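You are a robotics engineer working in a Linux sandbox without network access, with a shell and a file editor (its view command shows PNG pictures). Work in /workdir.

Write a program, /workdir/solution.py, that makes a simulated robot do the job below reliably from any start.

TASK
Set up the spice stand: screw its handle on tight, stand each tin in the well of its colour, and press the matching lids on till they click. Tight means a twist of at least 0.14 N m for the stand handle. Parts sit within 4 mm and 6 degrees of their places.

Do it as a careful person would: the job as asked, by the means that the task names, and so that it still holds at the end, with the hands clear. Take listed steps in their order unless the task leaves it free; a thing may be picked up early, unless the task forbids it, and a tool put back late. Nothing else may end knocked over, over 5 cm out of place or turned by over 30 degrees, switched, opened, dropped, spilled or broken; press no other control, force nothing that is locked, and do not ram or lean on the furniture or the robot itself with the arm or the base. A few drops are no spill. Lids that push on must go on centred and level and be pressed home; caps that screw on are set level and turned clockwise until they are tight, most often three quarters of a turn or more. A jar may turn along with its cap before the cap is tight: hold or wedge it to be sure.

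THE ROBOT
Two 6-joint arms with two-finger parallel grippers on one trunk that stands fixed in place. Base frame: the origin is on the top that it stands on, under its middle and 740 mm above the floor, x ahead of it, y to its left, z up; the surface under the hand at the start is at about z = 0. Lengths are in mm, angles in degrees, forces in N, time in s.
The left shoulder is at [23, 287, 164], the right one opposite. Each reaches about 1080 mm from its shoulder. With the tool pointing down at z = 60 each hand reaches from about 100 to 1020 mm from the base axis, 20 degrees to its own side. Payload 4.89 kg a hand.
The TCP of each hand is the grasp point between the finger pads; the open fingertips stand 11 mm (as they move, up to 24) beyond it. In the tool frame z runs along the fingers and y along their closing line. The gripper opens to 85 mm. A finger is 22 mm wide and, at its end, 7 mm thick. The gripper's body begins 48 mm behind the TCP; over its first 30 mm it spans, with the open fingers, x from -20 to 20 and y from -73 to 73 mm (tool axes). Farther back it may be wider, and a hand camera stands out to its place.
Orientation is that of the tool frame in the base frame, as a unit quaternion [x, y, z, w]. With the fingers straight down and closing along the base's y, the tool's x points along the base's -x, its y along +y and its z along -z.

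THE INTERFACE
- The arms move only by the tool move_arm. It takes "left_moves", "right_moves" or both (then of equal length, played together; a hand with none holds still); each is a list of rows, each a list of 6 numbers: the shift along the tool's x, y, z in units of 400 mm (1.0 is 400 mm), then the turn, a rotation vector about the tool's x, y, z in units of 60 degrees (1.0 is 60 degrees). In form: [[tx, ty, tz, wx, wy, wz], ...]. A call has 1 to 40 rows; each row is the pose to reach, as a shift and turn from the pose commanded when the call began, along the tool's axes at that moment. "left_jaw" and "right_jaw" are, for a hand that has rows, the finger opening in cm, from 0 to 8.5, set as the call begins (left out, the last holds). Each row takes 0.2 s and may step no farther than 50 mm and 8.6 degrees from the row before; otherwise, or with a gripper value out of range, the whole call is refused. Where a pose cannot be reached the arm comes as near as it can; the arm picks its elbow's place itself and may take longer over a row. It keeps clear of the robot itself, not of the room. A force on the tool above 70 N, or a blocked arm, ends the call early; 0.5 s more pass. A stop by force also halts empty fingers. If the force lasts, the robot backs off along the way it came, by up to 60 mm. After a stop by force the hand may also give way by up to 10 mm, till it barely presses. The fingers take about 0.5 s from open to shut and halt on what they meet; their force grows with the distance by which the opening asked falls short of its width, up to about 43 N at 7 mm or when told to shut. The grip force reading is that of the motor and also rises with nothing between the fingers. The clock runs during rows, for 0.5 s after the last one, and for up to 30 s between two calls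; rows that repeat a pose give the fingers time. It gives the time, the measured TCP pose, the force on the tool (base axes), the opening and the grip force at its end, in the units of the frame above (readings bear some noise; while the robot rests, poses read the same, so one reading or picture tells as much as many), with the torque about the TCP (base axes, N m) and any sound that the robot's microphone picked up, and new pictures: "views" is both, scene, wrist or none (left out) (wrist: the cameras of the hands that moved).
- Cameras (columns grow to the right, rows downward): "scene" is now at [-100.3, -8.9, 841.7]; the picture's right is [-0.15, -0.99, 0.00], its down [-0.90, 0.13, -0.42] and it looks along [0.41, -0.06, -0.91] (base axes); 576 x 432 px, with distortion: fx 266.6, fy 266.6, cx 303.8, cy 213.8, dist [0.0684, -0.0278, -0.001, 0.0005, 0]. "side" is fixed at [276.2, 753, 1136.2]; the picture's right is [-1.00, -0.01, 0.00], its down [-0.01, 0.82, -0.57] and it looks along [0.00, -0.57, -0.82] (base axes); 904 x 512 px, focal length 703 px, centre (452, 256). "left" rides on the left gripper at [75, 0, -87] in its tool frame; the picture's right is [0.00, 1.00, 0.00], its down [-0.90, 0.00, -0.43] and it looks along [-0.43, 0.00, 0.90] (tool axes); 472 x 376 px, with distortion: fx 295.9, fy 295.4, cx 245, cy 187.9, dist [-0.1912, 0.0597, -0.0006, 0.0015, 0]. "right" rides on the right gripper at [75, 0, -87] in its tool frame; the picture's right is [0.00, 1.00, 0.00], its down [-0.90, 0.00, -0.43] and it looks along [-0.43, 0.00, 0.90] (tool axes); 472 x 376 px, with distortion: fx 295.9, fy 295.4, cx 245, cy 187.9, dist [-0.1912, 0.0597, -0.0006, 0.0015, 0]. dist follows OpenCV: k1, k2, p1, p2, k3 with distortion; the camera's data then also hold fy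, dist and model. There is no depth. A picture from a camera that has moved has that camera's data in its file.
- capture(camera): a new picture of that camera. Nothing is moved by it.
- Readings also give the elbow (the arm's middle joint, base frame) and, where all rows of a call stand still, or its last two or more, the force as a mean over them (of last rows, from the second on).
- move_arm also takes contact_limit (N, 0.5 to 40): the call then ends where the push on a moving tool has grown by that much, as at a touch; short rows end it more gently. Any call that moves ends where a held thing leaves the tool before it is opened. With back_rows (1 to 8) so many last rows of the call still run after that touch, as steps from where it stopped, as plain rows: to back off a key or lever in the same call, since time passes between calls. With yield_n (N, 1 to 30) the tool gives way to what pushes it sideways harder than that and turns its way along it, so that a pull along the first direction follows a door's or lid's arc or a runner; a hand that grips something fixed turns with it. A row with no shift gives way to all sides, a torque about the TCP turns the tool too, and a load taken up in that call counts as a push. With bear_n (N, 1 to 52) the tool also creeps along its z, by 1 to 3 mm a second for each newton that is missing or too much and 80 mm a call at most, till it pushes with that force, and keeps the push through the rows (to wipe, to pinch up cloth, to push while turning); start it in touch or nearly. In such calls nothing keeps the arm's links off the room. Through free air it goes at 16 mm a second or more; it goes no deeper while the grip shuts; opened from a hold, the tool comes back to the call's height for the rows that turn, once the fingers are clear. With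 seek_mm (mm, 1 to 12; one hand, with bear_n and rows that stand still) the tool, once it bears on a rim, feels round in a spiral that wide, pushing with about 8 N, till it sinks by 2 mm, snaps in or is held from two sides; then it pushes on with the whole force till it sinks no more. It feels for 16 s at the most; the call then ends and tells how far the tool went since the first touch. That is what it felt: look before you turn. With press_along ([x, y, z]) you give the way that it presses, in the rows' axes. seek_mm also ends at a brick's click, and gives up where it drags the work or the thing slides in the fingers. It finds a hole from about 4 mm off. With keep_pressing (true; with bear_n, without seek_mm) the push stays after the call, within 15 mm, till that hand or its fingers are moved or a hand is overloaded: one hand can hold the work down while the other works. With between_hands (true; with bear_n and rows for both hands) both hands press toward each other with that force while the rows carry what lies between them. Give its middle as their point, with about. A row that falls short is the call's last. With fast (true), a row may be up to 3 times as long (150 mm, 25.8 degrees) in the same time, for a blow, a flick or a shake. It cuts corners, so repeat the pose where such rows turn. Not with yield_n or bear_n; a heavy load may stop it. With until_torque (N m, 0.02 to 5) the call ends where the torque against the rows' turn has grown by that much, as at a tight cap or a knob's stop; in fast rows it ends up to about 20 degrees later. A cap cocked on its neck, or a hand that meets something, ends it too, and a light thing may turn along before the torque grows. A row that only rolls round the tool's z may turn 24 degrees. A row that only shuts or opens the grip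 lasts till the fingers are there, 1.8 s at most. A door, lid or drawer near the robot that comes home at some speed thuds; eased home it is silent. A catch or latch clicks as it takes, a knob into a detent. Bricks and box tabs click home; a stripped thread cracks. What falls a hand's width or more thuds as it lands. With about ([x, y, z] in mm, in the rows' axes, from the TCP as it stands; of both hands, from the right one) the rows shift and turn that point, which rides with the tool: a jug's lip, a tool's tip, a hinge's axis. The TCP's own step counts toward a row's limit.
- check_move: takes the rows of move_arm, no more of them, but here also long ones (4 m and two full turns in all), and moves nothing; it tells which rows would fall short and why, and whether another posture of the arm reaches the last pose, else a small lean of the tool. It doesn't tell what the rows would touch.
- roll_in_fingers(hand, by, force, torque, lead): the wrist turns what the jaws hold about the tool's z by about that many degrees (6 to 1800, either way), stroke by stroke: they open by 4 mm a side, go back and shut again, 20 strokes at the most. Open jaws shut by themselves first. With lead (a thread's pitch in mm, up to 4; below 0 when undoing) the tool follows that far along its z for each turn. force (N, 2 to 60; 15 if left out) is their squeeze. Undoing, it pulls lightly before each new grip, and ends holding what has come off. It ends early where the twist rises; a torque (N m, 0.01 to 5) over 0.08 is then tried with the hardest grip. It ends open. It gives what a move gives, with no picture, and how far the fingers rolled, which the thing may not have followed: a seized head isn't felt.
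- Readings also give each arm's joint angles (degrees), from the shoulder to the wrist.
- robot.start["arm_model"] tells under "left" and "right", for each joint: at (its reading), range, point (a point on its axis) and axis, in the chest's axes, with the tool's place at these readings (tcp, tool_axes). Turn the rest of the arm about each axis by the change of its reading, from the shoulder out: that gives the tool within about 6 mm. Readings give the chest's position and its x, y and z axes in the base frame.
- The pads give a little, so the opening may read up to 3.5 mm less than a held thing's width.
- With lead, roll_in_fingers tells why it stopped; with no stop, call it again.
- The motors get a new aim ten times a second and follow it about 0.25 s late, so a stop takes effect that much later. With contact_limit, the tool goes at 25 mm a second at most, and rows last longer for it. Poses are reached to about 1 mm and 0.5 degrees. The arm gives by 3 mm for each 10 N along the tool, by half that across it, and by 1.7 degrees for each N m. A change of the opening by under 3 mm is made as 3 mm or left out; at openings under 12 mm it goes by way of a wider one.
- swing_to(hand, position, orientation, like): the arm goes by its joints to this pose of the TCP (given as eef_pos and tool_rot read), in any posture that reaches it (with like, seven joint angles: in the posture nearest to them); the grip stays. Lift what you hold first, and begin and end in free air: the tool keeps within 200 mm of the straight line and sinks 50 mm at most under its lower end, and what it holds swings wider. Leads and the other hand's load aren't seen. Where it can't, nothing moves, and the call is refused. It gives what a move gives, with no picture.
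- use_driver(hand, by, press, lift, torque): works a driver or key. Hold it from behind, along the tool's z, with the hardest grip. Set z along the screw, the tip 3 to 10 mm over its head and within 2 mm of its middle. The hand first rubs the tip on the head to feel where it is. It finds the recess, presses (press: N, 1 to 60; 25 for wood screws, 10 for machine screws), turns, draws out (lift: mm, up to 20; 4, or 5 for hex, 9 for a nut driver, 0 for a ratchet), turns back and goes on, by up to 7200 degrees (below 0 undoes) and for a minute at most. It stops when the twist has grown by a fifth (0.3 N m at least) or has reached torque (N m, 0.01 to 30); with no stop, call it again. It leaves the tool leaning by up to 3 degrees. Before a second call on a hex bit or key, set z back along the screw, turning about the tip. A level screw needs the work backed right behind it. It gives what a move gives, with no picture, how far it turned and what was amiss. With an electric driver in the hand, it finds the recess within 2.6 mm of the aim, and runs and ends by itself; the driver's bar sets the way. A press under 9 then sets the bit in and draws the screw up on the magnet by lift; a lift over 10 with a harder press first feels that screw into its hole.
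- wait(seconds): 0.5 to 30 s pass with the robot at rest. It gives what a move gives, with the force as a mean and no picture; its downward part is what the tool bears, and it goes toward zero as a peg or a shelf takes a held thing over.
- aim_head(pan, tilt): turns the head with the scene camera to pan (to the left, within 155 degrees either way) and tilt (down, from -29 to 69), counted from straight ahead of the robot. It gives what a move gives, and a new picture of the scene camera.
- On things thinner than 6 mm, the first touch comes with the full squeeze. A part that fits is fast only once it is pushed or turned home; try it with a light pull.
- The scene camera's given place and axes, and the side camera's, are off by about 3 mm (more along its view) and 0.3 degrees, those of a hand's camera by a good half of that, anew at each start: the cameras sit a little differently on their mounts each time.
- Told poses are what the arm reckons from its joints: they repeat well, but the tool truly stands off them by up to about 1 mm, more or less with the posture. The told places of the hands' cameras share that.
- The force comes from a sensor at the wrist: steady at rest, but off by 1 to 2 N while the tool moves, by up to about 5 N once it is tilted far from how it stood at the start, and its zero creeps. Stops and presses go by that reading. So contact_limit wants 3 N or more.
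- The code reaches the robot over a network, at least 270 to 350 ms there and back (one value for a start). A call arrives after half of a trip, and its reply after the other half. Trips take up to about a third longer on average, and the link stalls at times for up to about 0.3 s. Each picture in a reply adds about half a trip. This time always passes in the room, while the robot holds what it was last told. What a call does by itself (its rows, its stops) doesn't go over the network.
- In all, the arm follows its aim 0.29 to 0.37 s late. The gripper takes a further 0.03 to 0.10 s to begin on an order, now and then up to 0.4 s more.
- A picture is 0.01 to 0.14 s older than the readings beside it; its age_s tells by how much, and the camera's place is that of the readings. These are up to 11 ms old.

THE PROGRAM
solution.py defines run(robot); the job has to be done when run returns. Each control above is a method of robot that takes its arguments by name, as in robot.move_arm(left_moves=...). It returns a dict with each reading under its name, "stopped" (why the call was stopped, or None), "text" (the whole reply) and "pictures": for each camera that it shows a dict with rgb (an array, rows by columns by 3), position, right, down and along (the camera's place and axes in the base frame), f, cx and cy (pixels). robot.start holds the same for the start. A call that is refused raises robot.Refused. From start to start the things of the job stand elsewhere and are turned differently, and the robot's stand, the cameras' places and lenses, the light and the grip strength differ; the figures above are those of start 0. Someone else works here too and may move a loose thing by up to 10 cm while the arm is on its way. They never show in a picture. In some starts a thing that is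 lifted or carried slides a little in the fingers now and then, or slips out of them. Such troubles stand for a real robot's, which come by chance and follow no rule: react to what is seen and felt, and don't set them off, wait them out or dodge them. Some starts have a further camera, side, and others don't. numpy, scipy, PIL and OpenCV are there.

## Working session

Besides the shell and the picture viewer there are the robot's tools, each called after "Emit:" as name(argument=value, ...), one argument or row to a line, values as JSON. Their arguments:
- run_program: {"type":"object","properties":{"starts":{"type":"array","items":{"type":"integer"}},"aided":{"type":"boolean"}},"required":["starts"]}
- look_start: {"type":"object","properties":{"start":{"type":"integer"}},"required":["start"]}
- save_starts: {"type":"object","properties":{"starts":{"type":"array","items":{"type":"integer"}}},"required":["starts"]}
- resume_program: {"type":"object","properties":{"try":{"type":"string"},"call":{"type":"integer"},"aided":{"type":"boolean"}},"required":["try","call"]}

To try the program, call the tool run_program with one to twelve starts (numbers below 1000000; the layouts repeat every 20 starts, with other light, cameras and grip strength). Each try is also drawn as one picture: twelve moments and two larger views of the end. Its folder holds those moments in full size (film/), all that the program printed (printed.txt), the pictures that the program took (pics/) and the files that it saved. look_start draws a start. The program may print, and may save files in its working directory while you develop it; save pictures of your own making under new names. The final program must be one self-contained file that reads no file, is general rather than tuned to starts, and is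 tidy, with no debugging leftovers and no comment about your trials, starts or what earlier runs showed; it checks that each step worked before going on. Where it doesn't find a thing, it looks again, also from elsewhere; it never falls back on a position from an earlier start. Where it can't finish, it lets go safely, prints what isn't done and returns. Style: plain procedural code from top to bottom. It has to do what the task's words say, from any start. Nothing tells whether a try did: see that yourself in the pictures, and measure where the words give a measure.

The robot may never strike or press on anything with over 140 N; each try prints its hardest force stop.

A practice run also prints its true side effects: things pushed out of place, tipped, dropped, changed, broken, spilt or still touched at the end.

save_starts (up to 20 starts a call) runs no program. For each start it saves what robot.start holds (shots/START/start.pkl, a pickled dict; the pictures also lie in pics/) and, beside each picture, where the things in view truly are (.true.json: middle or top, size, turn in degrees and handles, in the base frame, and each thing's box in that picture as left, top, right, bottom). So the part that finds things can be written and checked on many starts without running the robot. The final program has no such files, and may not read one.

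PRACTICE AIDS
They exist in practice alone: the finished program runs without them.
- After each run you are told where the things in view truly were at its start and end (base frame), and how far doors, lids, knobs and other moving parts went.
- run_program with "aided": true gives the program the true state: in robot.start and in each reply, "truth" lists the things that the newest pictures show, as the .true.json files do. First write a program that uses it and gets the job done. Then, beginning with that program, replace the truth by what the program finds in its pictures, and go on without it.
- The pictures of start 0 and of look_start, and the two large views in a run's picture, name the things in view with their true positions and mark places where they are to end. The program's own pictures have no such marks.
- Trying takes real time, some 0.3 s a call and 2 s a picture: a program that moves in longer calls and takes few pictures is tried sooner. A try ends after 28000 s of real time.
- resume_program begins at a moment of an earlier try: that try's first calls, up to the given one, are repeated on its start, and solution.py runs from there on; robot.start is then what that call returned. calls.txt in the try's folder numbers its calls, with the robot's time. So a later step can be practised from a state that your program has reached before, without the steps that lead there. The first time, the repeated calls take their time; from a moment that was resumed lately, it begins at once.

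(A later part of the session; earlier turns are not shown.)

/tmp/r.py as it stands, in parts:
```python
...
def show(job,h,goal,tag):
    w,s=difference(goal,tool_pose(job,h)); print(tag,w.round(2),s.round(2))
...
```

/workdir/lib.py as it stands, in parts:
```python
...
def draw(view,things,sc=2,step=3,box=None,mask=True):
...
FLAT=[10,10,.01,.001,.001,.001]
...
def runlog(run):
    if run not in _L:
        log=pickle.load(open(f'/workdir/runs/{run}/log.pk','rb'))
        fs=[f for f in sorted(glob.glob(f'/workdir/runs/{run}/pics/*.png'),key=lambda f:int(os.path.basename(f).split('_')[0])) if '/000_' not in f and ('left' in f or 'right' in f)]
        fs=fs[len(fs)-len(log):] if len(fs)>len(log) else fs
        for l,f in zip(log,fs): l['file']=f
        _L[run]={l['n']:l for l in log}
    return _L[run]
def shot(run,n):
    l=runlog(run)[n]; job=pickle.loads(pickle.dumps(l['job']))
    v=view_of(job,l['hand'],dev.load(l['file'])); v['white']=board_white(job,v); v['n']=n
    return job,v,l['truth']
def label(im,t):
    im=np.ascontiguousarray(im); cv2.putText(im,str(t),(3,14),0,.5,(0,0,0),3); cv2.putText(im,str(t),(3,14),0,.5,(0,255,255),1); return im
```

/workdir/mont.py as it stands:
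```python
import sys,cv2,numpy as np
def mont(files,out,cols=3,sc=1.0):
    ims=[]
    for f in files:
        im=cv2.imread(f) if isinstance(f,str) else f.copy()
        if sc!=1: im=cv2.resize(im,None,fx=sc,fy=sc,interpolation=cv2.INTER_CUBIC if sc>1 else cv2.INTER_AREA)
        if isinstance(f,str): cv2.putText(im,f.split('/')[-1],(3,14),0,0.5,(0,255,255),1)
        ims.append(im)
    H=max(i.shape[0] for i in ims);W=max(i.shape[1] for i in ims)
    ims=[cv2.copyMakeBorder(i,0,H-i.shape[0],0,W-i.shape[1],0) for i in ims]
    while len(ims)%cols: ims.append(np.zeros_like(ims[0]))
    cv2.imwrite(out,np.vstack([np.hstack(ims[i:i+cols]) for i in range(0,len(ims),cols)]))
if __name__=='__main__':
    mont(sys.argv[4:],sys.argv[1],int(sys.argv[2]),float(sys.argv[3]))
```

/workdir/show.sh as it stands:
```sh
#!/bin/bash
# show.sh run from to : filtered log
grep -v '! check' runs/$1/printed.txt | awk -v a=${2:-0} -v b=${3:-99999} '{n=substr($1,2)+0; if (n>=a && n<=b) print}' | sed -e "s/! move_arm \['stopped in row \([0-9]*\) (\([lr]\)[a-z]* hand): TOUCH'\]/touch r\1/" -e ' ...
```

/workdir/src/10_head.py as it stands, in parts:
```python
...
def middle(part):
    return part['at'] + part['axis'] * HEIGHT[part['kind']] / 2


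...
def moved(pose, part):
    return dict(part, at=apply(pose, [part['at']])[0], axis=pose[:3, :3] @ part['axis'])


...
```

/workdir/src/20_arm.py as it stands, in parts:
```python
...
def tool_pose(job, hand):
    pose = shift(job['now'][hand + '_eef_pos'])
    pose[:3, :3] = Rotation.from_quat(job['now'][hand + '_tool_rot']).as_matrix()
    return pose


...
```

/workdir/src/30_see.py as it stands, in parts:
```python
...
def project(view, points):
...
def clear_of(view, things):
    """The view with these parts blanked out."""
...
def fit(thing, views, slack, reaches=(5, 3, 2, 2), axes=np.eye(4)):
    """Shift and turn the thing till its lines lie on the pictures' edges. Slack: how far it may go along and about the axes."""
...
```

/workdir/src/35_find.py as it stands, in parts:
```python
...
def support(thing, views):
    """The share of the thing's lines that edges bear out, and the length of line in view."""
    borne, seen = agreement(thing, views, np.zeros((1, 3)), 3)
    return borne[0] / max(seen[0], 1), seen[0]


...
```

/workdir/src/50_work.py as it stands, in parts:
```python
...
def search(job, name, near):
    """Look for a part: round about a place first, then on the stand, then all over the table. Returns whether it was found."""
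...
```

Emit:
run_program(
  starts=[1,2,3,4],
  aided=true,
)

```text
start 1: the program ran to its end; ended at 482 s after 231 calls; force stops 0; side effects: none; picture: runs/015_start1/film.png
truly, at the start (base frame, mm): spice stand middle [360.0, 36.0, 30.0], turned -90.0 degrees; yellow spice tin middle [382.0, 403.0, 32.0], turned -104.0 degrees; red spice tin middle [162.0, 188.0, 23.0], turned 87.0 degrees; green spice tin middle [535.0, 341.0, 31.0], turned 157.0 degrees; white spice tin middle [181.0, 327.0, 26.0], turned 14.0 degrees; black spice tin middle [451.0, 215.0, 36.0], turned -72.0 degrees; purple spice tin middle [347.0, 255.0, 36.0], turned -61.0 degrees; yellow tin lid middle [474.0, -293.0, 17.0], turned -135.0 degrees; red tin lid middle [478.0, -206.0, 17.0], turned 144.0 degrees; green tin lid middle [358.0, -129.0, 17.0], turned 90.0 degrees; white tin lid middle [448.0, -130.0, 17.0], turned 90.0 degrees; black tin lid middle [280.0, -131.0, 17.0], turned -31.0 degrees; purple tin lid middle [298.0, -282.0, 17.0], turned -152.0 degrees; stand handle middle [291.0, -203.0, 25.0], turned 90.0 degrees; spice stand leaflet middle [633.0, 45.0, 133.0], turned -91.0 degrees; white prep board middle [360.0, 36.0, 5.0], turned -90.0 degrees
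truly, at the end (base frame, mm): spice stand middle [360.0, 34.0, 30.0], turned -91.0 degrees; yellow spice tin middle [382.0, 403.0, 32.0], turned -104.0 degrees; red spice tin middle [162.0, 188.0, 23.0], turned 87.0 degrees; green spice tin middle [424.0, 69.0, 48.0], turned 162.0 degrees; white spice tin middle [362.0, 105.0, 48.0], turned -103.0 degrees; black spice tin middle [451.0, 215.0, 36.0], turned -72.0 degrees; purple spice tin middle [347.0, 255.0, 36.0], turned -61.0 degrees; yellow tin lid middle [474.0, -293.0, 17.0], turned -135.0 degrees; red tin lid middle [478.0, -206.0, 17.0], turned 144.0 degrees; green tin lid middle [358.0, -129.0, 17.0], turned 90.0 degrees; white tin lid middle [448.0, -130.0, 17.0], turned 90.0 degrees; black tin lid middle [280.0, -131.0, 17.0], turned -31.0 degrees; purple tin lid middle [298.0, -282.0, 17.0], turned -152.0 degrees; stand handle middle [360.0, 34.0, 83.0], turned -73.0 degrees; white prep board middle [360.0, 36.0, 5.0], turned -90.0 degrees; green napkin middle [338.0, -514.0, 23.0], its own corners [[353.0, -517.0, 1.0], [371.0, -410.0, 1.0], [306.0, -445.0, 14.0], [321.0, -633.0, 1.0]], 23% lying open
0, 48.0] 0
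[164 378s] examine white tin True ('[361.7, 105.2, 48.0] tilt 0', 0.57) true [361.0, 105.0, 48.0] 0
[169 386s] in hand [ 1.7  0.  -3.5] swivel 0.2 0.83 [360.5, 106.9, 80.9] tilt 0
[169 386s] pick white tin 0 left 45.2
[176 398s] short 3.6 off [ 0.4 -0.1] F [-0.1, 1.2, -1.1]
[176 398s] short 3.6 off [ 0.4 -0.1] F [-0.1, 1.2, -1.1]
[179 401s] in place white tin False [361.1, 106.0, 48.0] tilt 0 0.44 true [362.0, 105.0, 48.0] 0
[179 401s] == put_on white tin FAILED
[182 404s] examine white tin True ('[360.6, 106.4, 54.4] tilt 0', 0.75) true [362.0, 105.0, 48.0] 0
[184 406s] examine white tin True ('[361.7, 104.9, 48.0] tilt 0', 0.6) true [362.0, 105.0, 48.0] 0
[189 415s] in hand [ 1.8 -0.1 -3.4] swivel 0.1 0.82 [360.7, 106.5, 80.7] tilt 0
[189 415s] pick white tin 0 left 45.2
[196 424s] CAUGHT 12.1 off [0.4 0.3] F [0.4, -0.1, -0.5]
[197 432s] felt round
[197 432s] short 3.3 off [0.3 0.2] F [-1.8, 2.4, 3.4]
[200 436s] in place white tin False [361.3, 105.7, 48.0] tilt 0 0.46 true [362.0, 105.0, 48.0] 0
[200 436s] == put_on white tin FAILED
[205 441s] examine green tin True ('[535.6, 341.2, 30.9] tilt 15', 0.76) true [535.0, 341.0, 31.0] 15
[207 443s] examine green tin True ('[535.7, 341.1, 31.1] tilt 15', 0.76) true [535.0, 341.0, 31.0] 15
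[212 452s] pick green tin 0 left 45.2
[221 467s] short 0.7 off [-0.7 -0.1] F [0.6, 0.2, 0.5]
[221 467s] short 0.7 off [-0.7 -0.1] F [0.6, 0.2, 0.5]
[224 470s] in place green tin True [424.4, 68.5, 48.0] tilt 0 0.77 true [424.0, 69.0, 48.0] 0
[224 470s] == put_on green tin True
[231 481s] examine red tin True ('[160.4, 188.4, 23.0] tilt 90', 0.55) true [162.0, 188.0, 23.0] 90
solution.py:1325: RuntimeWarning: invalid value encountered in multiply
  way, spin = difference(near, poses[choices[0][2]]) if choices else (np.inf * Z, Z)
[231 481s] CRASH Traceback (most recent call last):
  File "solution.py", line 1696, in run
    try: (globals().get('_experiment') or _run)(_spy)
         ~~~~~~~~~~~~~~~~~~~~~~~~~~~~~~~~~~~~~~^^^^^^
  File "solution.py", line 1614, in run
    hand = fetch(job, name)
  File "solution.py", line 1427, in fetch
    hand = pick(job, name, slant)
  File "solution.py", line 1663, in g
    try: out = f(*a, **k)
               ~^^^^^^^^^
  File "solution.py", line 1328, in pick
    near = poses[choices[0][2]]
                 ~~~~~~~^^^
IndexError: list index out of range

[231 481s] cpu 26 real 700 {'move_arm': (123, 355), 'check_move': (46, 50), 'capture': (57, 84), 'roll_in_fingers': (5, 173)}

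start 2: the program ran to its end; ended at 786 s after 468 calls; force stops 0; side effects: none; picture: runs/015_start2/film.png
truly, at the start (base frame, mm): spice stand middle [353.0, -21.0, 30.0], turned -89.0 degrees; yellow spice tin middle [359.0, 319.0, 36.0], turned 40.0 degrees; red spice tin middle [260.0, 158.0, 36.0], turned -107.0 degrees; green spice tin middle [455.0, 320.0, 36.0], turned -126.0 degrees; white spice tin middle [166.0, 273.0, 26.0], turned -45.0 degrees; black spice tin middle [480.0, 170.0, 36.0], turned 108.0 degrees; purple spice tin middle [350.0, 144.0, 36.0], turned -138.0 degrees; yellow tin lid middle [268.0, -269.0, 17.0], turned 91.0 degrees; red tin lid middle [518.0, -319.0, 15.0], turned 59.0 degrees; green tin lid middle [357.0, -185.0, 17.0], turned 91.0 degrees; white tin lid middle [446.0, -196.0, 17.0], turned 70.0 degrees; black tin lid middle [267.0, -187.0, 17.0], turned 91.0 degrees; purple tin lid middle [302.0, -371.0, 17.0], turned -101.0 degrees; stand handle middle [409.0, -320.0, 25.0], turned -116.0 degrees; spice stand leaflet middle [631.0, 5.0, 133.0], turned -89.0 degrees
truly, at the end (base frame, mm): spice stand middle [353.0, -21.0, 30.0], turned -89.0 degrees; yellow spice tin middle [355.0, -93.0, 48.0], turned -75.0 degrees; red spice tin middle [415.0, -56.0, 48.0], turned -137.0 degrees; green spice tin middle [415.0, 16.0, 48.0], turned -140.0 degrees; white spice tin middle [352.0, 52.0, 48.0], turned -23.0 degrees; black spice tin middle [275.0, 175.0, 36.0], turned 46.0 degrees; purple spice tin middle [290.0, -58.0, 48.0], turned 157.0 degrees; yellow tin lid middle [355.0, -93.0, 70.0], turned -125.0 degrees; red tin lid middle [415.0, -56.0, 70.0], turned 68.0 degrees; green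 tin lid middle [415.0, 16.0, 71.0], turned 45.0 degrees; white tin lid middle [352.0, 52.0, 70.0], turned 162.0 degrees; black tin lid middle [267.0, -187.0, 17.0], turned 91.0 degrees; purple tin lid middle [302.0, -371.0, 17.0], turned -101.0 degrees; stand handle middle [353.0, -21.0, 83.0], turned 176.0 degrees; green napkin middle [338.0, -614.0, 23.0], its own corners [[353.0, -617.0, 1.0], [371.0, -510.0, 1.0], [306.0, -545.0, 14.0], [321.0, -733.0, 1.0]], 23% lying open; white prep board middle [353.0, -20.0, 5.0], turned -89.0 degrees
4.5, -369.4, 7.0] tilt 0', 0.78) true [543.0, -369.0, 7.0] 0
[413 686s] examine red lid True ('[544.7, -369.3, 7.0] tilt 0', 0.75) true [543.0, -369.0, 7.0] 0
[415 688s] examine red lid True ('[544.7, -369.5, 7.0] tilt 0', 0.74) true [543.0, -369.0, 7.0] 0
[420 696s] pick red lid 0 right 50.5
[428 712s] felt round
[428 712s] CAUGHT 9.3 off [-0.3  0.5] F [-0.4, 0.5, 0.5]
[436 726s] felt round
[436 726s] short 1.7 off [ 0.4 -0.4] F [-0.3, 1.1, 3.0]
[440 734s] in place red lid True [416.4, -56.3, 70.0] tilt 0 0.71 true [415.0, -56.0, 71.0] 0
[443 743s]    ! move_arm ['heard: snap', 'stopped in row 22 (right hand): TOUCH'] [416.3, -55.8, 101.1] F [0.3, 0.4, 4.2] Mz 0.01 w 0.0
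[444 744s] FINGERTIPS True
[444 744s] == put_on red lid True
[447 747s] examine yellow lid True ('[270.3, -269.4, 17.0] tilt 0', 0.81) true [269.0, -269.0, 17.0] 0
[449 749s] examine yellow lid True ('[270.3, -269.4, 17.0] tilt 0', 0.81) true [269.0, -269.0, 17.0] 0
[454 757s] in hand [-0.6  1.6 -0.1] swivel 0.1 0.72 [271.8, -269.1, 47.7] tilt 0
[454 757s] pick yellow lid 0 right 50.5
[457 763s] in hand [ 0.6 -2.1 -0.1] swivel 0.1 0.54 [355.0, -92.9, 135.0] tilt 0
[459 765s] in hand [ 1.3 -0.2 -2.4] swivel 0.4 0.79 [354.1, -94.7, 93.6] tilt 0
[461 775s] felt round
[461 775s] short 3.6 off [ 0.3 -0.2] F [0.0, 0.2, 1.0]
[462 778s]    ! move_arm ['heard: snap'] [354.5, -91.9, 82.6] F [1.5, -1.2, 18.7] Mz 0.02 w 49.9
[465 782s] in place yellow lid True [355.2, -91.3, 70.0] tilt 0 0.67 true [355.0, -93.0, 70.0] 0
[465 782s] == put_on yellow lid True
[468 786s] examine purple lid True ('[301.7, -371.2, 19.3] tilt 18', 0.8) true [302.0, -371.0, 17.0] 0
solution.py:1325: RuntimeWarning: invalid value encountered in multiply
  way, spin = difference(near, poses[choices[0][2]]) if choices else (np.inf * Z, Z)
[468 786s] CRASH Traceback (most recent call last):
  File "solution.py", line 1696, in run
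    try: (globals().get('_experiment') or _run)(_spy)
         ~~~~~~~~~~~~~~~~~~~~~~~~~~~~~~~~~~~~~~^^^^^^
  File "solution.py", line 1614, in run
    hand = fetch(job, name)
  File "solution.py", line 1427, in fetch
    hand = pick(job, name, slant)
  File "solution.py", line 1663, in g
    try: out = f(*a, **k)
               ~^^^^^^^^^
  File "solution.py", line 1328, in pick
    near = poses[choices[0][2]]
                 ~~~~~~~^^^
IndexError: list index out of range

[468 786s] cpu 36 real 1117 {'move_arm': (240, 685), 'check_move': (116, 89), 'capture': (107, 137), 'roll_in_fingers': (5, 160)}

start 3: the program ran to its end; ended at 868 s after 484 calls; force stops 0; side effects: none; picture: runs/015_start3/film.png
truly, at the start (base frame, mm): spice stand middle [316.0, 17.0, 30.0], turned -91.0 degrees; yellow spice tin middle [320.0, 287.0, 36.0], turned -82.0 degrees; red spice tin middle [218.0, 190.0, 36.0], turned -142.0 degrees; green spice tin middle [370.0, 359.0, 36.0], turned 149.0 degrees; white spice tin middle [253.0, 309.0, 36.0], turned -83.0 degrees; black spice tin middle [409.0, 196.0, 36.0], turned -73.0 degrees; purple spice tin middle [305.0, 216.0, 36.0], turned 139.0 degrees; yellow tin lid middle [213.0, -255.0, 17.0], turned -152.0 degrees; red tin lid middle [421.0, -290.0, 17.0], turned -22.0 degrees; green tin lid middle [315.0, -177.0, 17.0], turned -108.0 degrees; white tin lid middle [440.0, -165.0, 17.0], turned 176.0 degrees; black tin lid middle [234.0, -158.0, 17.0], turned -104.0 degrees; purple tin lid middle [292.0, -292.0, 17.0], turned 175.0 degrees; stand handle middle [278.0, -357.0, 15.0], turned -88.0 degrees; spice stand leaflet middle [587.0, 56.0, 133.0], turned -91.0 degrees; white prep board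 middle [316.0, 17.0, 5.0], turned -91.0 degrees
truly, at the end (base frame, mm): spice stand middle [316.0, 16.0, 30.0], turned -91.0 degrees; yellow spice tin middle [314.0, -56.0, 48.0], turned -64.0 degrees; red spice tin middle [379.0, -22.0, 48.0], turned -168.0 degrees; green spice tin middle [379.0, 50.0, 48.0], turned 164.0 degrees; white spice tin middle [318.0, 87.0, 48.0], turned -120.0 degrees; black spice tin middle [255.0, 52.0, 48.0], turned -131.0 degrees; purple spice tin middle [253.0, -19.0, 48.0], turned 77.0 degrees; yellow tin lid middle [314.0, -56.0, 70.0], turned -12.0 degrees; red tin lid middle [379.0, -22.0, 70.0], turned 92.0 degrees; green tin lid middle [379.0, 50.0, 70.0], turned -124.0 degrees; white tin lid middle [318.0, 87.0, 70.0], turned -115.0 degrees; black tin lid middle [255.0, 52.0, 70.0], turned 35.0 degrees; purple tin lid middle [253.0, -19.0, 70.0], turned -32.0 degrees; stand handle middle [316.0, 16.0, 83.0], turned -165.0 degrees; green napkin middle [288.0, -564.0, 23.0], its own corners [[303.0, -567.0, 1.0], [321.0, -460.0, 1.0], [256.0, -495.0, 14.0], [271.0, -683.0, 1.0]], 23% lying open
 [378.1, -19.7, 70.0] tilt 0 0.66 true [379.0, -22.0, 70.0] 0
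[395 713s] == put_on red lid True
[399 718s] examine yellow lid True ('[213.4, -253.3, 17.0] tilt 0', 0.8) true [213.0, -255.0, 17.0] 0
[401 720s] examine yellow lid True ('[213.2, -253.3, 17.0] tilt 0', 0.81) true [213.0, -255.0, 17.0] 0
[406 728s] pick yellow lid 60 right 49.6
[414 744s] set down [ 428. -245.   63.]
[417 748s] examine yellow lid True ('[375.3, -197.6, 17.0] tilt 0', 0.81) true [374.0, -199.0, 17.0] 0
[419 750s] examine yellow lid True ('[375.2, -197.6, 17.0] tilt 0', 0.82) true [374.0, -199.0, 17.0] 0
[424 758s] in hand [ 0.9  1.6 -0.1] swivel 0.1 0.82 [374.8, -196.4, 47.0] tilt 0
[424 758s] pick yellow lid 0 right 50.0
[432 775s] felt round
[432 775s] short 1.6 off [-0.5  0.1] F [-0.6, -0.4, 1.0]
[433 778s]    ! move_arm ['heard: snap', 'stopped in row 13 (right hand): TOUCH'] [314.1, -56.9, 85.4] F [-0.5, -0.1, 1.2] Mz 0.01 w 49.6
[436 781s] in place yellow lid True [314.5, -54.9, 70.0] tilt 0 0.83 true [314.0, -56.0, 70.0] 0
[436 781s] == put_on yellow lid True
[439 785s] examine purple lid True ('[292.9, -290.8, 17.0] tilt 0', 0.79) true [292.0, -292.0, 17.0] 0
[441 787s] examine purple lid True ('[292.8, -291.1, 17.0] tilt 0', 0.79) true [292.0, -292.0, 17.0] 0
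[446 795s] pick purple lid 0 right 50.0
[450 802s] in hand [-1.5  0.7 -0.1] swivel 0.0 0.57 [254.3, -18.5, 135.5] tilt 0
[454 814s] felt round
[454 814s] short 1.5 off [ 0.2 -0. ] F [0.0, -0.8, 1.1]
[455 817s]    ! move_arm ['heard: snap', 'stopped in row 12 (right hand): TOUCH'] [252.2, -20.0, 86.3] F [-0.3, 0.3, 1.5] Mz 0.02 w 50.0
[458 820s] in place purple lid True [253.8, -17.6, 70.0] tilt 0 0.72 true [253.0, -20.0, 70.0] 0
[458 820s] == put_on purple lid True
[461 823s] examine black lid True ('[234.8, -156.5, 17.0] tilt 0', 0.79) true [234.0, -158.0, 17.0] 0
[463 826s] examine black lid True ('[234.8, -156.6, 17.0] tilt 0', 0.76) true [234.0, -158.0, 17.0] 0
[468 834s] pick black lid 0 right 50.8
[472 841s] in hand [ 0.2 -2.3 -0.1] swivel 0.0 0.71 [255.7, 55.3, 136.5] tilt 0
[476 852s] felt round
[476 852s] short 1.3 off [0.  0.2] F [0.8, 0.6, 2.1]
[477 856s]    ! move_arm ['heard: snap'] [253.9, 52.3, 85.3] F [-3.5, -2.1, 24.3] Mz 0.02 w 50.8
[480 860s] in place black lid True [255.1, 53.2, 70.0] tilt 0 0.67 true [255.0, 52.0, 70.0] 0
[480 860s] == put_on black lid True
All done.
[484 868s] cpu 55 real 1246 {'move_arm': (270, 814), 'check_move': (88, 82), 'capture': (121, 149), 'roll_in_fingers': (5, 135)}

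start 4: the program ran to its end; ended at 961 s after 520 calls; force stops 0; side effects: none; picture: runs/015_start4/film.png
truly, at the start (base frame, mm): spice stand middle [313.0, 103.0, 30.0], turned -90.0 degrees; yellow spice tin middle [334.0, 389.0, 36.0], turned 177.0 degrees; red spice tin middle [244.0, 257.0, 36.0], turned -16.0 degrees; green spice tin middle [424.0, 390.0, 36.0], turned -151.0 degrees; white spice tin middle [173.0, 360.0, 36.0], turned -103.0 degrees; black spice tin middle [448.0, 250.0, 36.0], turned -5.0 degrees; purple spice tin middle [343.0, 283.0, 36.0], turned 150.0 degrees; yellow tin lid middle [214.0, -174.0, 17.0], turned -39.0 degrees; red tin lid middle [467.0, -204.0, 16.0], turned 140.0 degrees; green tin lid middle [313.0, -62.0, 17.0], turned 90.0 degrees; white tin lid middle [437.0, -63.0, 17.0], turned 54.0 degrees; black tin lid middle [204.0, -73.0, 17.0], turned -54.0 degrees; purple tin lid middle [360.0, -154.0, 17.0], turned 135.0 degrees; stand handle middle [295.0, -235.0, 22.0], turned -10.0 degrees; spice stand leaflet middle [587.0, 100.0, 133.0], turned -89.0 degrees; white prep board middle [313.0, 103.0, 5.0], turned -90.0 degrees
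truly, at the end (base frame, mm): spice stand middle [314.0, 101.0, 30.0], turned -91.0 degrees; yellow spice tin middle [314.0, 30.0, 48.0], turned 80.0 degrees; red spice tin middle [377.0, 64.0, 48.0], turned -73.0 degrees; green spice tin middle [378.0, 136.0, 48.0], turned 127.0 degrees; white spice tin middle [315.0, 174.0, 48.0], turned -74.0 degrees; black spice tin middle [253.0, 138.0, 48.0], turned 109.0 degrees; purple spice tin middle [252.0, 66.0, 48.0], turned 60.0 degrees; yellow tin lid middle [314.0, 30.0, 70.0], turned -81.0 degrees; red tin lid middle [377.0, 64.0, 70.0], turned 116.0 degrees; green tin lid middle [378.0, 136.0, 70.0], turned -131.0 degrees; white tin lid middle [315.0, 174.0, 70.0], turned 115.0 degrees; black tin lid middle [253.0, 138.0, 70.0], turned -105.0 degrees; purple tin lid middle [252.0, 66.0, 70.0], turned -81.0 degrees; stand handle middle [314.0, 101.0, 83.0], turned -14.0 degrees; green napkin middle [288.0, -464.0, 23.0], its own corners [[303.0, -467.0, 1.0], [321.0, -360.0, 1.0], [256.0, -395.0, 14.0], [271.0, -583.0, 1.0]], 23% lying open; spice stand leaflet middle [587.0, 100.0, 133.0], turned -89.0 degrees
6 -0.4 -1.5] swivel 1.2 0.6 [378.4, 62.8, 138.4] tilt 1
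[445 820s] CAUGHT 13.0 off [ 0.6 -0. ] F [-1.0, -0.5, 0.7]
[446 828s] felt round
[446 828s] short 2.0 off [ 0.5 -0.4] F [0.0, 0.1, 2.9]
[447 832s]    ! move_arm ['heard: snap'] [377.8, 63.1, 84.1] F [-1.6, -2.1, 18.8] Mz 0.11 w 49.9
[450 836s] in place red lid True [376.6, 63.8, 70.0] tilt 0 0.65 true [377.0, 64.0, 70.0] 0
[450 836s] == put_on red lid True
[453 839s] examine yellow lid True ('[214.8, -174.3, 17.0] tilt 0', 0.83) true [214.0, -174.0, 17.0] 0
[455 842s] examine yellow lid True ('[214.8, -174.4, 17.0] tilt 0', 0.83) true [214.0, -174.0, 17.0] 0
[460 850s] pick yellow lid 0 right 49.6
[463 854s] in hand [ 0.5 -0.  -2.5] swivel 0.8 0.64 [315.4, 27.0, 139.1] tilt 1
[467 866s] felt round
[467 866s] short 3.5 off [0.2 0.6] F [-0.2, -1.0, 3.3]
[468 869s]    ! move_arm ['heard: snap'] [313.6, 28.4, 84.8] F [-4.5, -4.5, 24.7] Mz 0.03 w 49.6
[471 873s] in place yellow lid True [314.4, 30.3, 70.0] tilt 0 0.61 true [314.0, 29.0, 70.0] 0
[471 873s] == put_on yellow lid True
[474 876s] examine purple lid True ('[361.2, -154.4, 17.0] tilt 0', 0.76) true [360.0, -154.0, 17.0] 0
[476 879s] examine purple lid True ('[361.3, -154.1, 17.0] tilt 0', 0.77) true [360.0, -154.0, 17.0] 0
[481 887s] pick purple lid 0 right 50.4
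[485 894s] in hand [ 1.   2.4 -0.1] swivel 0.0 0.63 [253.8, 62.1, 136.2] tilt 0
[489 906s] felt round
[489 906s] short 1.6 off [0.6 0.2] F [-1.4, -0.6, 2.5]
[490 909s]    ! move_arm ['heard: snap'] [251.5, 65.5, 84.7] F [-4.0, -4.8, 23.8] Mz 0.02 w 49.9
[493 913s] in place purple lid True [252.6, 64.7, 70.0] tilt 0 0.76 true [252.0, 66.0, 70.0] 0
[493 913s] == put_on purple lid True
[496 917s] examine black lid True ('[205.2, -74.0, 17.0] tilt 0', 0.71) true [204.0, -73.0, 17.0] 0
[498 919s] examine black lid True ('[205.1, -74.2, 17.0] tilt 0', 0.69) true [204.0, -73.0, 17.0] 0
[503 928s] in hand [-0.4  1.6 -0.1] swivel 0.1 0.63 [204.9, -75.8, 46.8] tilt 0
[503 928s] pick black lid 0 right 50.4
[511 937s] CAUGHT 12.9 off [0.2 0.2] F [-0.7, -0.4, 0.4]
[512 945s] felt round
[512 945s] short 1.0 off [0.6 0.1] F [-1.0, 0.0, 2.4]
[513 948s]    ! move_arm ['heard: snap'] [254.2, 137.1, 84.2] F [-3.3, -2.0, 19.9] Mz 0.08 w 49.9
[516 952s] in place black lid True [254.0, 136.8, 70.0] tilt 0 0.59 true [253.0, 138.0, 70.0] 0
[516 952s] == put_on black lid True
All done.
[520 961s] cpu 40 real 1421 {'move_arm': (294, 944), 'check_move': (91, 77), 'capture': (130, 177), 'roll_in_fingers': (5, 171)}
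```

```bash
cd /workdir; cat > odd.sh <<'E'
#!/bin/bash
# odd.sh run : only the notable lines
./show.sh $1 $2 $3 | python3 -c "
import sys,re
for l in sys.stdin:
    l=l.rstrip()
    if not l.startswith('[') : continue
    if re.search(r'examine .* True',l):
        m=re.search(r'\[([-\d.,]+)\] tilt (\d+),([\d.]+) true \[([-\d.,]+)\] (\d+)',l)
        if m:
            a=eval(m[1]);b=eval(m[4])
            if max(abs(x-y) for x,y in zip(a,b))<2.6 and abs(int(m[2])-int(m[5]))<6 and float(m[3])>.48: continue
    if re.search(r'felt round|in place .* True|== put_on .* True|heard: snap|twist|pick .* 0 (left|right)|short [0-2]\.|CAUGHT 1[23]\.|rolled',l): continue
    m=re.search(r'in hand \[(.*?)\] swivel ([\d.]+) ([\d.]+)',l)
    if m and max(abs(float(x)) for x in m[1].split())<2.2 and float(m[2])<2 and float(m[3])>.45: continue
    print(l[:135])
" | uniq
E
chmod +x odd.sh; for s in 1 2 3 4; do echo == $s; ./odd.sh 015_start$s | grep -v '! check' | head -${N:-42}; grep '! check' runs/015_start$s/printed.txt | sed -e 's/.*check *//' -e 's/^ *[0-9]*: //' -e 's/short by.*//' | cut -c1-50| sort | uniq -c; done
```

```text
== 1
[26 31s] find stand [360. 35. 10.] -271 0.79
[46 67s] NAMING 13 13 missing []
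[46 67s] survey True {left: [1.2,-0.7,-2.7,-0.1,0.1,0.0],right: [-0.6,-0.0,0.1,-0.2,0.1,-0.3]} stand [359.8 35.8 10. ] -271 missing []
[58 103s] pick handle 60 right 20.8
[66 120s] set down [ 387. -291. 92.]
[84 149s] short -0.0 off [ 0.3 -0.3] F [0.6,-0.3,-2.6]
[107 285s] pick white tin 60 left 45.2
[116 301s] set down [239. 189. 73.]
[130 321s] in hand [ 1.3 -0.1 -3.8] swivel 0.3 0.79 [359.3,106.4,119.4] tilt 0
[135 335s] short 3.5 off [0. 0.5] F [-2.2,1.4,3.5]
[138 338s] in place white tin False [360.6,106.0,48.0] tilt 0 0.52 true [361.0,106.0,48.0] 0
[138 338s] == put_on white tin FAILED
[141 341s] examine white tin True [359.9,107.0,54.4] tilt 0,0.77 true [361.0,106.0,48.0] 0
[151 354s] in hand [ 1.3 -0.2 -2.7] swivel 0.4 0.8 [359.6,106.7,119.0] tilt 0
[156 369s] short 3.0 off [-0.6 0.1] F [0.4,0.2,-0.3]
[159 372s] in place white tin False [360.9,105.9,48.0] tilt 0 0.45 true [361.0,105.0,48.0] 0
[159 372s] == put_on white tin FAILED
[162 375s] examine white tin True [360.5,106.4,54.0] tilt 0,0.74 true [361.0,105.0,48.0] 0
[169 386s] in hand [ 1.7 0. -3.5] swivel 0.2 0.83 [360.5,106.9,80.9] tilt 0
[176 398s] short 3.6 off [ 0.4 -0.1] F [-0.1,1.2,-1.1]
[179 401s] in place white tin False [361.1,106.0,48.0] tilt 0 0.44 true [362.0,105.0,48.0] 0
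[179 401s] == put_on white tin FAILED
[182 404s] examine white tin True [360.6,106.4,54.4] tilt 0,0.75 true [362.0,105.0,48.0] 0
[189 415s] in hand [ 1.8 -0.1 -3.4] swivel 0.1 0.82 [360.7,106.5,80.7] tilt 0
[197 432s] short 3.3 off [0.3 0.2] F [-1.8,2.4,3.4]
[200 436s] in place white tin False [361.3,105.7,48.0] tilt 0 0.46 true [362.0,105.0,48.0] 0
[200 436s] == put_on white tin FAILED
[231 481s] CRASH Traceback most recent call last:
[231 481s] cpu 26 real 700 {move_arm: 123,355,check_move: 46,50,capture: 57,84,roll_in_fingers: 5,173}
== 2
[26 29s] find stand [353. -21. 10.] -269 0.73
[46 62s] NAMING 13 13 missing []
[46 62s] survey True {left: [-1.4,-0.2,1.4,-0.1,0.1,-0.0],right: [3.2,0.7,-0.9,-0.2,-0.1,-0.2]} stand [353. -19.2 10. ] -269 missing []
[58 99s] pick handle 60 right 20.9
[67 115s] set down [ 355. -248. 93.]
[85 142s] short -0.2 off [-0.1 0.5] F [-0.3,-1.3,-0.2]
[108 265s] in hand [ 1.2 -0.5 -2.5] swivel 0.4 0.72 [166.5,272.3,57.8] tilt 0
[116 265s] NO ROUTE left [ 56. 823. 290.] [443. 451. 290.]
[131 298s] short 3.4 off [-0.1 -0.2] F [-1.0,-0.6,2.5]
[243 455s] SEAT NOT SEEN
[257 472s] set down [275. 175. 119.]
[257 472s] == put_on black tin FAILED
[272 489s] SEAT NOT SEEN
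[286 506s] set down [275. 175. 119.]
[286 506s] == put_on black tin FAILED
[301 521s] SEAT NOT SEEN
[315 538s] set down [275. 175. 119.]
[315 538s] == put_on black tin FAILED
[330 555s] SEAT NOT SEEN
[344 572s] set down [274. 175. 120.]
[344 572s] == put_on black tin FAILED
[365 611s] short 3.4 off [-0.5 0.2] F [0.3,0.3,3.1]
[397 667s] FINGERTIPS True
[401 672s] examine red lid True [520.3,-318.4,16.2] tilt 2,0.82 true [519.0,-319.0,15.0] 18
[406 677s] examine red lid False GONE true [543.0,-369.0,7.0] 0
[406 677s] NAMING 1 5 missing []
[428 712s] CAUGHT 9.3 off [-0.3 0.5] F [-0.4,0.5,0.5]
[444 744s] FINGERTIPS True
[459 765s] in hand [ 1.3 -0.2 -2.4] swivel 0.4 0.79 [354.1,-94.7,93.6] tilt 0
[461 775s] short 3.6 off [ 0.3 -0.2] F [0.0,0.2,1.0]
[468 786s] examine purple lid True [301.7,-371.2,19.3] tilt 18,0.8 true [302.0,-371.0,17.0] 0
[468 786s] CRASH Traceback most recent call last:
[468 786s] cpu 36 real 1117 {move_arm: 240,685,check_move: 116,89,capture: 107,137,roll_in_fingers: 5,160}
      8 the arm would meet the other arm; 
== 3
[26 29s] find stand [318. 16. 10.] -270 0.66
[46 63s] NAMING 13 13 missing []
[46 63s] survey True {left: [0.0,-0.2,4.2,-0.0,-0.0,0.1],right: [1.1,-1.3,-4.8,-0.1,-0.1,-0.2]} stand [316.4 17.4 10. ] -271 missing []
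[55 97s] ! move_arm ["right hand out of reach,approached as far as the arm can: row 6 row 6: the arm would meet the robots body; short 
[56 99s] pick handle 90 FAILED 0.0
[63 108s] ! move_arm ["right hand out of reach,approached as far as the arm can: row 6 row 6: the arm would meet the robots body; short
[64 110s] pick handle 90 FAILED 0.0
[73 123s] ! move_arm [stopped in row 2 right hand: the held thing left the tool] [286.1,-357.0,63.0] F [-0.3,-0.3,-0.5] Mz -0.04 w 0.0
[73 123s] pick handle 105 FAILED 20.8
[79 128s] NAMING 1 9 missing []
[79 128s] SEARCH handle True [276.6,-424.6,15.0] tilt 90 true [275.0,-425.0,15.0] 91
[89 146s] pick handle 90 right 20.8
[96 159s] set down [ 477. -452. 96.]
[106 171s] pick handle 60 right 20.4
[110 176s] ! move_arm [heard: thud,stopped in row 5 right hand: the held thing left the tool] [465.6,-452.9,121.2] F [0.4,0.6,0.5] Mz -
[110 176s] set down [ 466. -453. 121.]
[116 182s] NAMING 1 9 missing []
[116 182s] SEARCH handle True [472.9,-454.0,15.0] tilt 90 true [471.0,-456.0,15.0] 91
[126 204s] pick handle 60 right 20.4
[129 210s] in hand [-1.5 -2.2 -0.1] swivel 0.1 0.51 [477.3,-448.4,69.9] tilt 0
[134 220s] set down [ 450. -388. 85.]
[152 247s] short -0.1 off [-0.4 0.6] F [-1.4,-1.8,0.2]
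[188 389s] CAUGHT 11.8 off [-0.2 -0.5] F [-1.0,0.9,1.1]
[192 400s] in place white tin False [316.3,87.6,48.0] tilt 0 0.42 true [317.0,87.0,48.0] 0
[192 400s] == put_on white tin FAILED
[195 403s] examine white tin True [316.3,88.5,53.1] tilt 1,0.66 true [317.0,87.0,48.0] 0
[406 728s] pick yellow lid 60 right 49.6
[414 744s] set down [ 428. -245. 63.]
[472 841s] in hand [ 0.2 -2.3 -0.1] swivel 0.0 0.71 [255.7,55.3,136.5] tilt 0
[484 868s] cpu 55 real 1246 {move_arm: 270,814,check_move: 88,82,capture: 121,149,roll_in_fingers: 5,135}
== 4
[26 32s] find stand [312. 102. 10.] -270 0.69
[46 66s] NAMING 13 13 missing []
[46 66s] survey True {left: [-0.1,0.8,-1.8,-0.1,0.2,-0.0],right: [-0.4,-1.7,-5.7,-0.1,-0.1,-0.3]} stand [313.1 103.5 10. ] -270 missing
[58 103s] pick handle 60 right 20.3
[61 109s] in hand [ 0.8 -0.3 -2.2] swivel 0.8 0.66 [300.7,-226.7,82.8] tilt 1
[66 118s] set down [ 332. -283. 93.]
[107 281s] examine white tin True [172.6,360.7,36.0] tilt 0,0.45 true [173.0,360.0,36.0] 0
[109 284s] examine white tin True [172.9,360.6,36.0] tilt 0,0.44 true [173.0,360.0,36.0] 0
[111 288s] ! move_arm ["left hand out of reach,approached as far as the arm can: row 6 row 6: the arm would meet the robots body; short
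[112 290s] pick white tin 60 FAILED 28.8
[115 292s] examine white tin True [172.6,360.4,36.0] tilt 0,0.44 true [173.0,360.0,36.0] 0
[117 294s] examine white tin True [172.7,360.5,36.0] tilt 0,0.45 true [173.0,360.0,36.0] 0
[119 299s] ! move_arm ["left hand out of reach,approached as far as the arm can: row 6 row 6: the arm would meet the robots body; short
[120 300s] pick white tin 60 FAILED 28.8
[124 304s] examine white tin True [173.1,360.0,36.0] tilt 0,0.41 true [173.0,360.0,36.0] 0
[126 306s] examine white tin True [177.3,360.0,36.0] tilt 0,0.33 true [173.0,360.0,36.0] 0
[131 315s] in hand [10.8 -0.1 -4.4] swivel 6.4 0.31 [173.2,360.3,77.2] tilt 6
[131 315s] pick white tin 45 left 45.1
[134 318s] in hand [-0.3 -0.2 0. ] swivel 0.0 0.24 [324.9,525.5,50.6] tilt 0
[138 325s] set down [379. 545. 73.]
[151 342s] in hand [ 1.2 0.3 -3.3] swivel 0.2 0.64 [320.6,524.4,59.0] tilt 0
[159 356s] short 3.3 off [0.3 0.1] F [-0.2,0.4,1.3]
[162 359s] in place white tin False [312.2,174.0,48.0] tilt 0 0.47 true [313.0,173.0,48.0] 0
[162 359s] == put_on white tin FAILED
[165 362s] examine white tin True [312.2,175.0,54.9] tilt 1,0.75 true [313.0,173.0,48.0] 0
[172 373s] in hand [ 1.1 0.3 -3.5] swivel 0.2 0.76 [312.6,174.6,81.3] tilt 0
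[180 389s] CAUGHT 5.7 off [-0.2 -0.2] F [0.2,0.3,0.4]
[189 407s] short 3.7 off [0. 1.] F [-0.2,-0.3,0.8]
[192 410s] in place white tin False [313.5,173.5,48.0] tilt 0 0.51 true [315.0,173.0,48.0] 0
[192 410s] == put_on white tin FAILED
[195 412s] examine white tin True [313.7,174.9,54.7] tilt 0,0.74 true [315.0,173.0,48.0] 0
[202 423s] in hand [ 1.7 -0.1 -3.7] swivel 0.2 0.79 [313.8,174.6,80.6] tilt 0
[210 440s] CAUGHT 4.9 off [-0.2 -0.2] F [-0.2,0.5,-0.5]
[214 443s] in hand [-0.1 -0.4 0.7] swivel 2.3 0.73 [313.1,173.2,115.6] tilt 2
[219 457s] CAUGHT 5.0 off [-0.8 -1.1] F [-0.2,0.9,-0.2]
[225 463s] in hand [ 2.5 0.1 -6.1] swivel 1.5 0.63 [312.7,175.9,77.5] tilt 1
[232 477s] in hand [ 5.3 0.5 -11.7] swivel 0.2 0.43 [310.0,178.4,127.7] tilt 0
[234 479s] in hand [11.5 0.1 0.2] swivel 7.0 0.35 [306.8,182.0,77.9] tilt 7
[237 492s] CAUGHT 11.9 off [ 0.5 -0.8] F [-0.4,0.2,3.0]
[241 499s] in hand [0.1 0. 0. ] swivel 0.0 0.04 [275.1,324.5,60.8] tilt 0
[243 503s] ! move_arm ["left hand out of reach,approached as far as the arm can: row 3 row 3: the arm would meet the robots body; short
[244 504s] ! move_arm ["left hand out of reach,approached as far as the arm can: row 4 row 4: the arm would meet the robots body; short
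```

```bash
cd /workdir && ./odd.sh 015_start4 245 | head -22 | cut -c1-120; ./show.sh 015_start2 385 398 | cut -c1-120; grep -h "robot's body" runs/015_start[34]/printed.txt | sed -e 's/.*meet the robot/../' | cut -c1-130; cat > /tmp/a.py <<'E'
exec(open('/workdir/lib.py').read())
ims=[]
for R,n,name in (('015_start1',141,'white tin'),('015_start4',107,'white tin'),('015_start4',126,'white tin'),('015_start1',205,'green tin')):
    job,v,T=shot(R,n); p=job['parts'][name]
    if T[name]['tilt']==0: p=fit(dict(p,at=np.array(T[name]['centre'])-26*Z,axis=Z),[v],FLAT)
    c=project(v,middle(p)); ims+=[label(draw(v,[p],2.2,box=(c[0]-72,c[1]-72,144,144),mask=False,step=5),n)]
for R,n in (('015_start1',130),('015_start4',202),('015_start2',243),('015_start2',246)):
    L=runlog(R); n=min(L,key=lambda k:abs(k-n)); job,v,T=shot(R,n); h=v['hand']; p=moved(tool_pose(job,h),job['load'][h])
    if R[-1]=='2':
        b=clear_of(v,[p]+list(job['parts'].values())); print(n,support(job['stand'],[b])); ims+=[label(draw(b,[job['stand']],.67,step=8),n)]
    else: c=project(v,middle(p)); ims+=[label(draw(v,[p],1.6,box=(c[0]-99,c[1]-85,198,198),mask=False,step=5),n)]
mont(ims,'v/a.png',4)
E
python3 /tmp/a.py
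```

```text
[246 508s] set down [281. 349. 106.]
[246 508s] == put_on white tin FAILED
[249 510s] examine white tin True [280.3,341.7,36.0] tilt 0,0.41 true [280.0,341.0,36.0] 0
[252 513s] examine white tin True [280.0,341.9,36.0] tilt 0,0.39 true [280.0,341.0,36.0] 0
[254 515s] examine white tin True [279.7,342.1,36.0] tilt 0,0.42 true [280.0,341.0,36.0] 0
[259 523s] in hand [ 1.5 0.3 -2.9] swivel 0.7 0.55 [279.1,340.6,68.8] tilt 1
[389 726s] in hand [ 1.2 -1.1 -0. ] swivel 0.0 0.45 [438.1,-64.9,47.0] tilt 0
[397 734s] in hand [-1.1 0.1 3.6] swivel 3.9 0.62 [315.6,173.1,86.9] tilt 4
[399 744s] short -1.8 off [-1.2 -0.4] F [-1.3,-0.5,2.8]
[419 774s] in hand [ 0.3 2.3 -0. ] swivel 0.0 0.5 [381.1,132.9,136.2] tilt 0
[463 854s] in hand [ 0.5 -0. -2.5] swivel 0.8 0.64 [315.4,27.0,139.1] tilt 1
[467 866s] short 3.5 off [0.2 0.6] F [-0.2,-1.0,3.3]
[485 894s] in hand [ 1. 2.4 -0.1] swivel 0.0 0.63 [253.8,62.1,136.2] tilt 0
[520 961s] cpu 40 real 1421 {move_arm: 294,944,check_move: 91,77,capture: 130,177,roll_in_fingers: 5,171}
[389 650s] felt round
[389 650s] short 1.4 off [-0.3 0.4] F [0.5,0.3,2.9]
[391 655s] ! move_arm [heard: snap] [414.7,15.9,83.8] F [-0.4,0.4,0.8] Mz -0.01 w 61.5
[393 657s] in place green lid True [416.0,16.3,70.0] tilt 0 0.76 true [414.0,15.0,71.0] 0
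[397 667s] FINGERTIPS True
[397 667s] == put_on green lid True
..'s body; short by 4.0 mm and 0.0 degrees)"] [281.0, -360.6, 42.4] F [0.6, 0.1, 0.0] Mz 0.02 w 40.0
..'s body; short by 5.0 mm and 0.0 degrees)"] [281.6, -360.1, 43.2] F [0.7, -0.1, 0.6] Mz 0.03 w 40.0
..'s body; short by 5.0 mm and 0.0 degrees)"] [187.9, 369.2, 48.1] F [0.5, -1.6, 2.3] Mz -0.1 w 64.3
..'s body; short by 6.0 mm and 0.0 degrees)"] [188.3, 369.2, 48.1] F [0.2, -2.1, 2.5] Mz -0.14 w 64.3
..'s body; short by 4.0 mm and 0.0 degrees)"] [280.1, 346.6, 46.8] F [0.2, -0.2, -0.1] Mz 0.0 w 45.1
..'s body; short by 3.0 mm and 0.0 degrees)"] [280.0, 346.5, 46.4] F [0.4, -0.2, -0.1] Mz 0.01 w 45.1
243 (np.float64(0.823629107945755), np.float64(260.41292103435455))
248 (np.float64(0.8336980854789835), np.float64(273.84163377790753))
```

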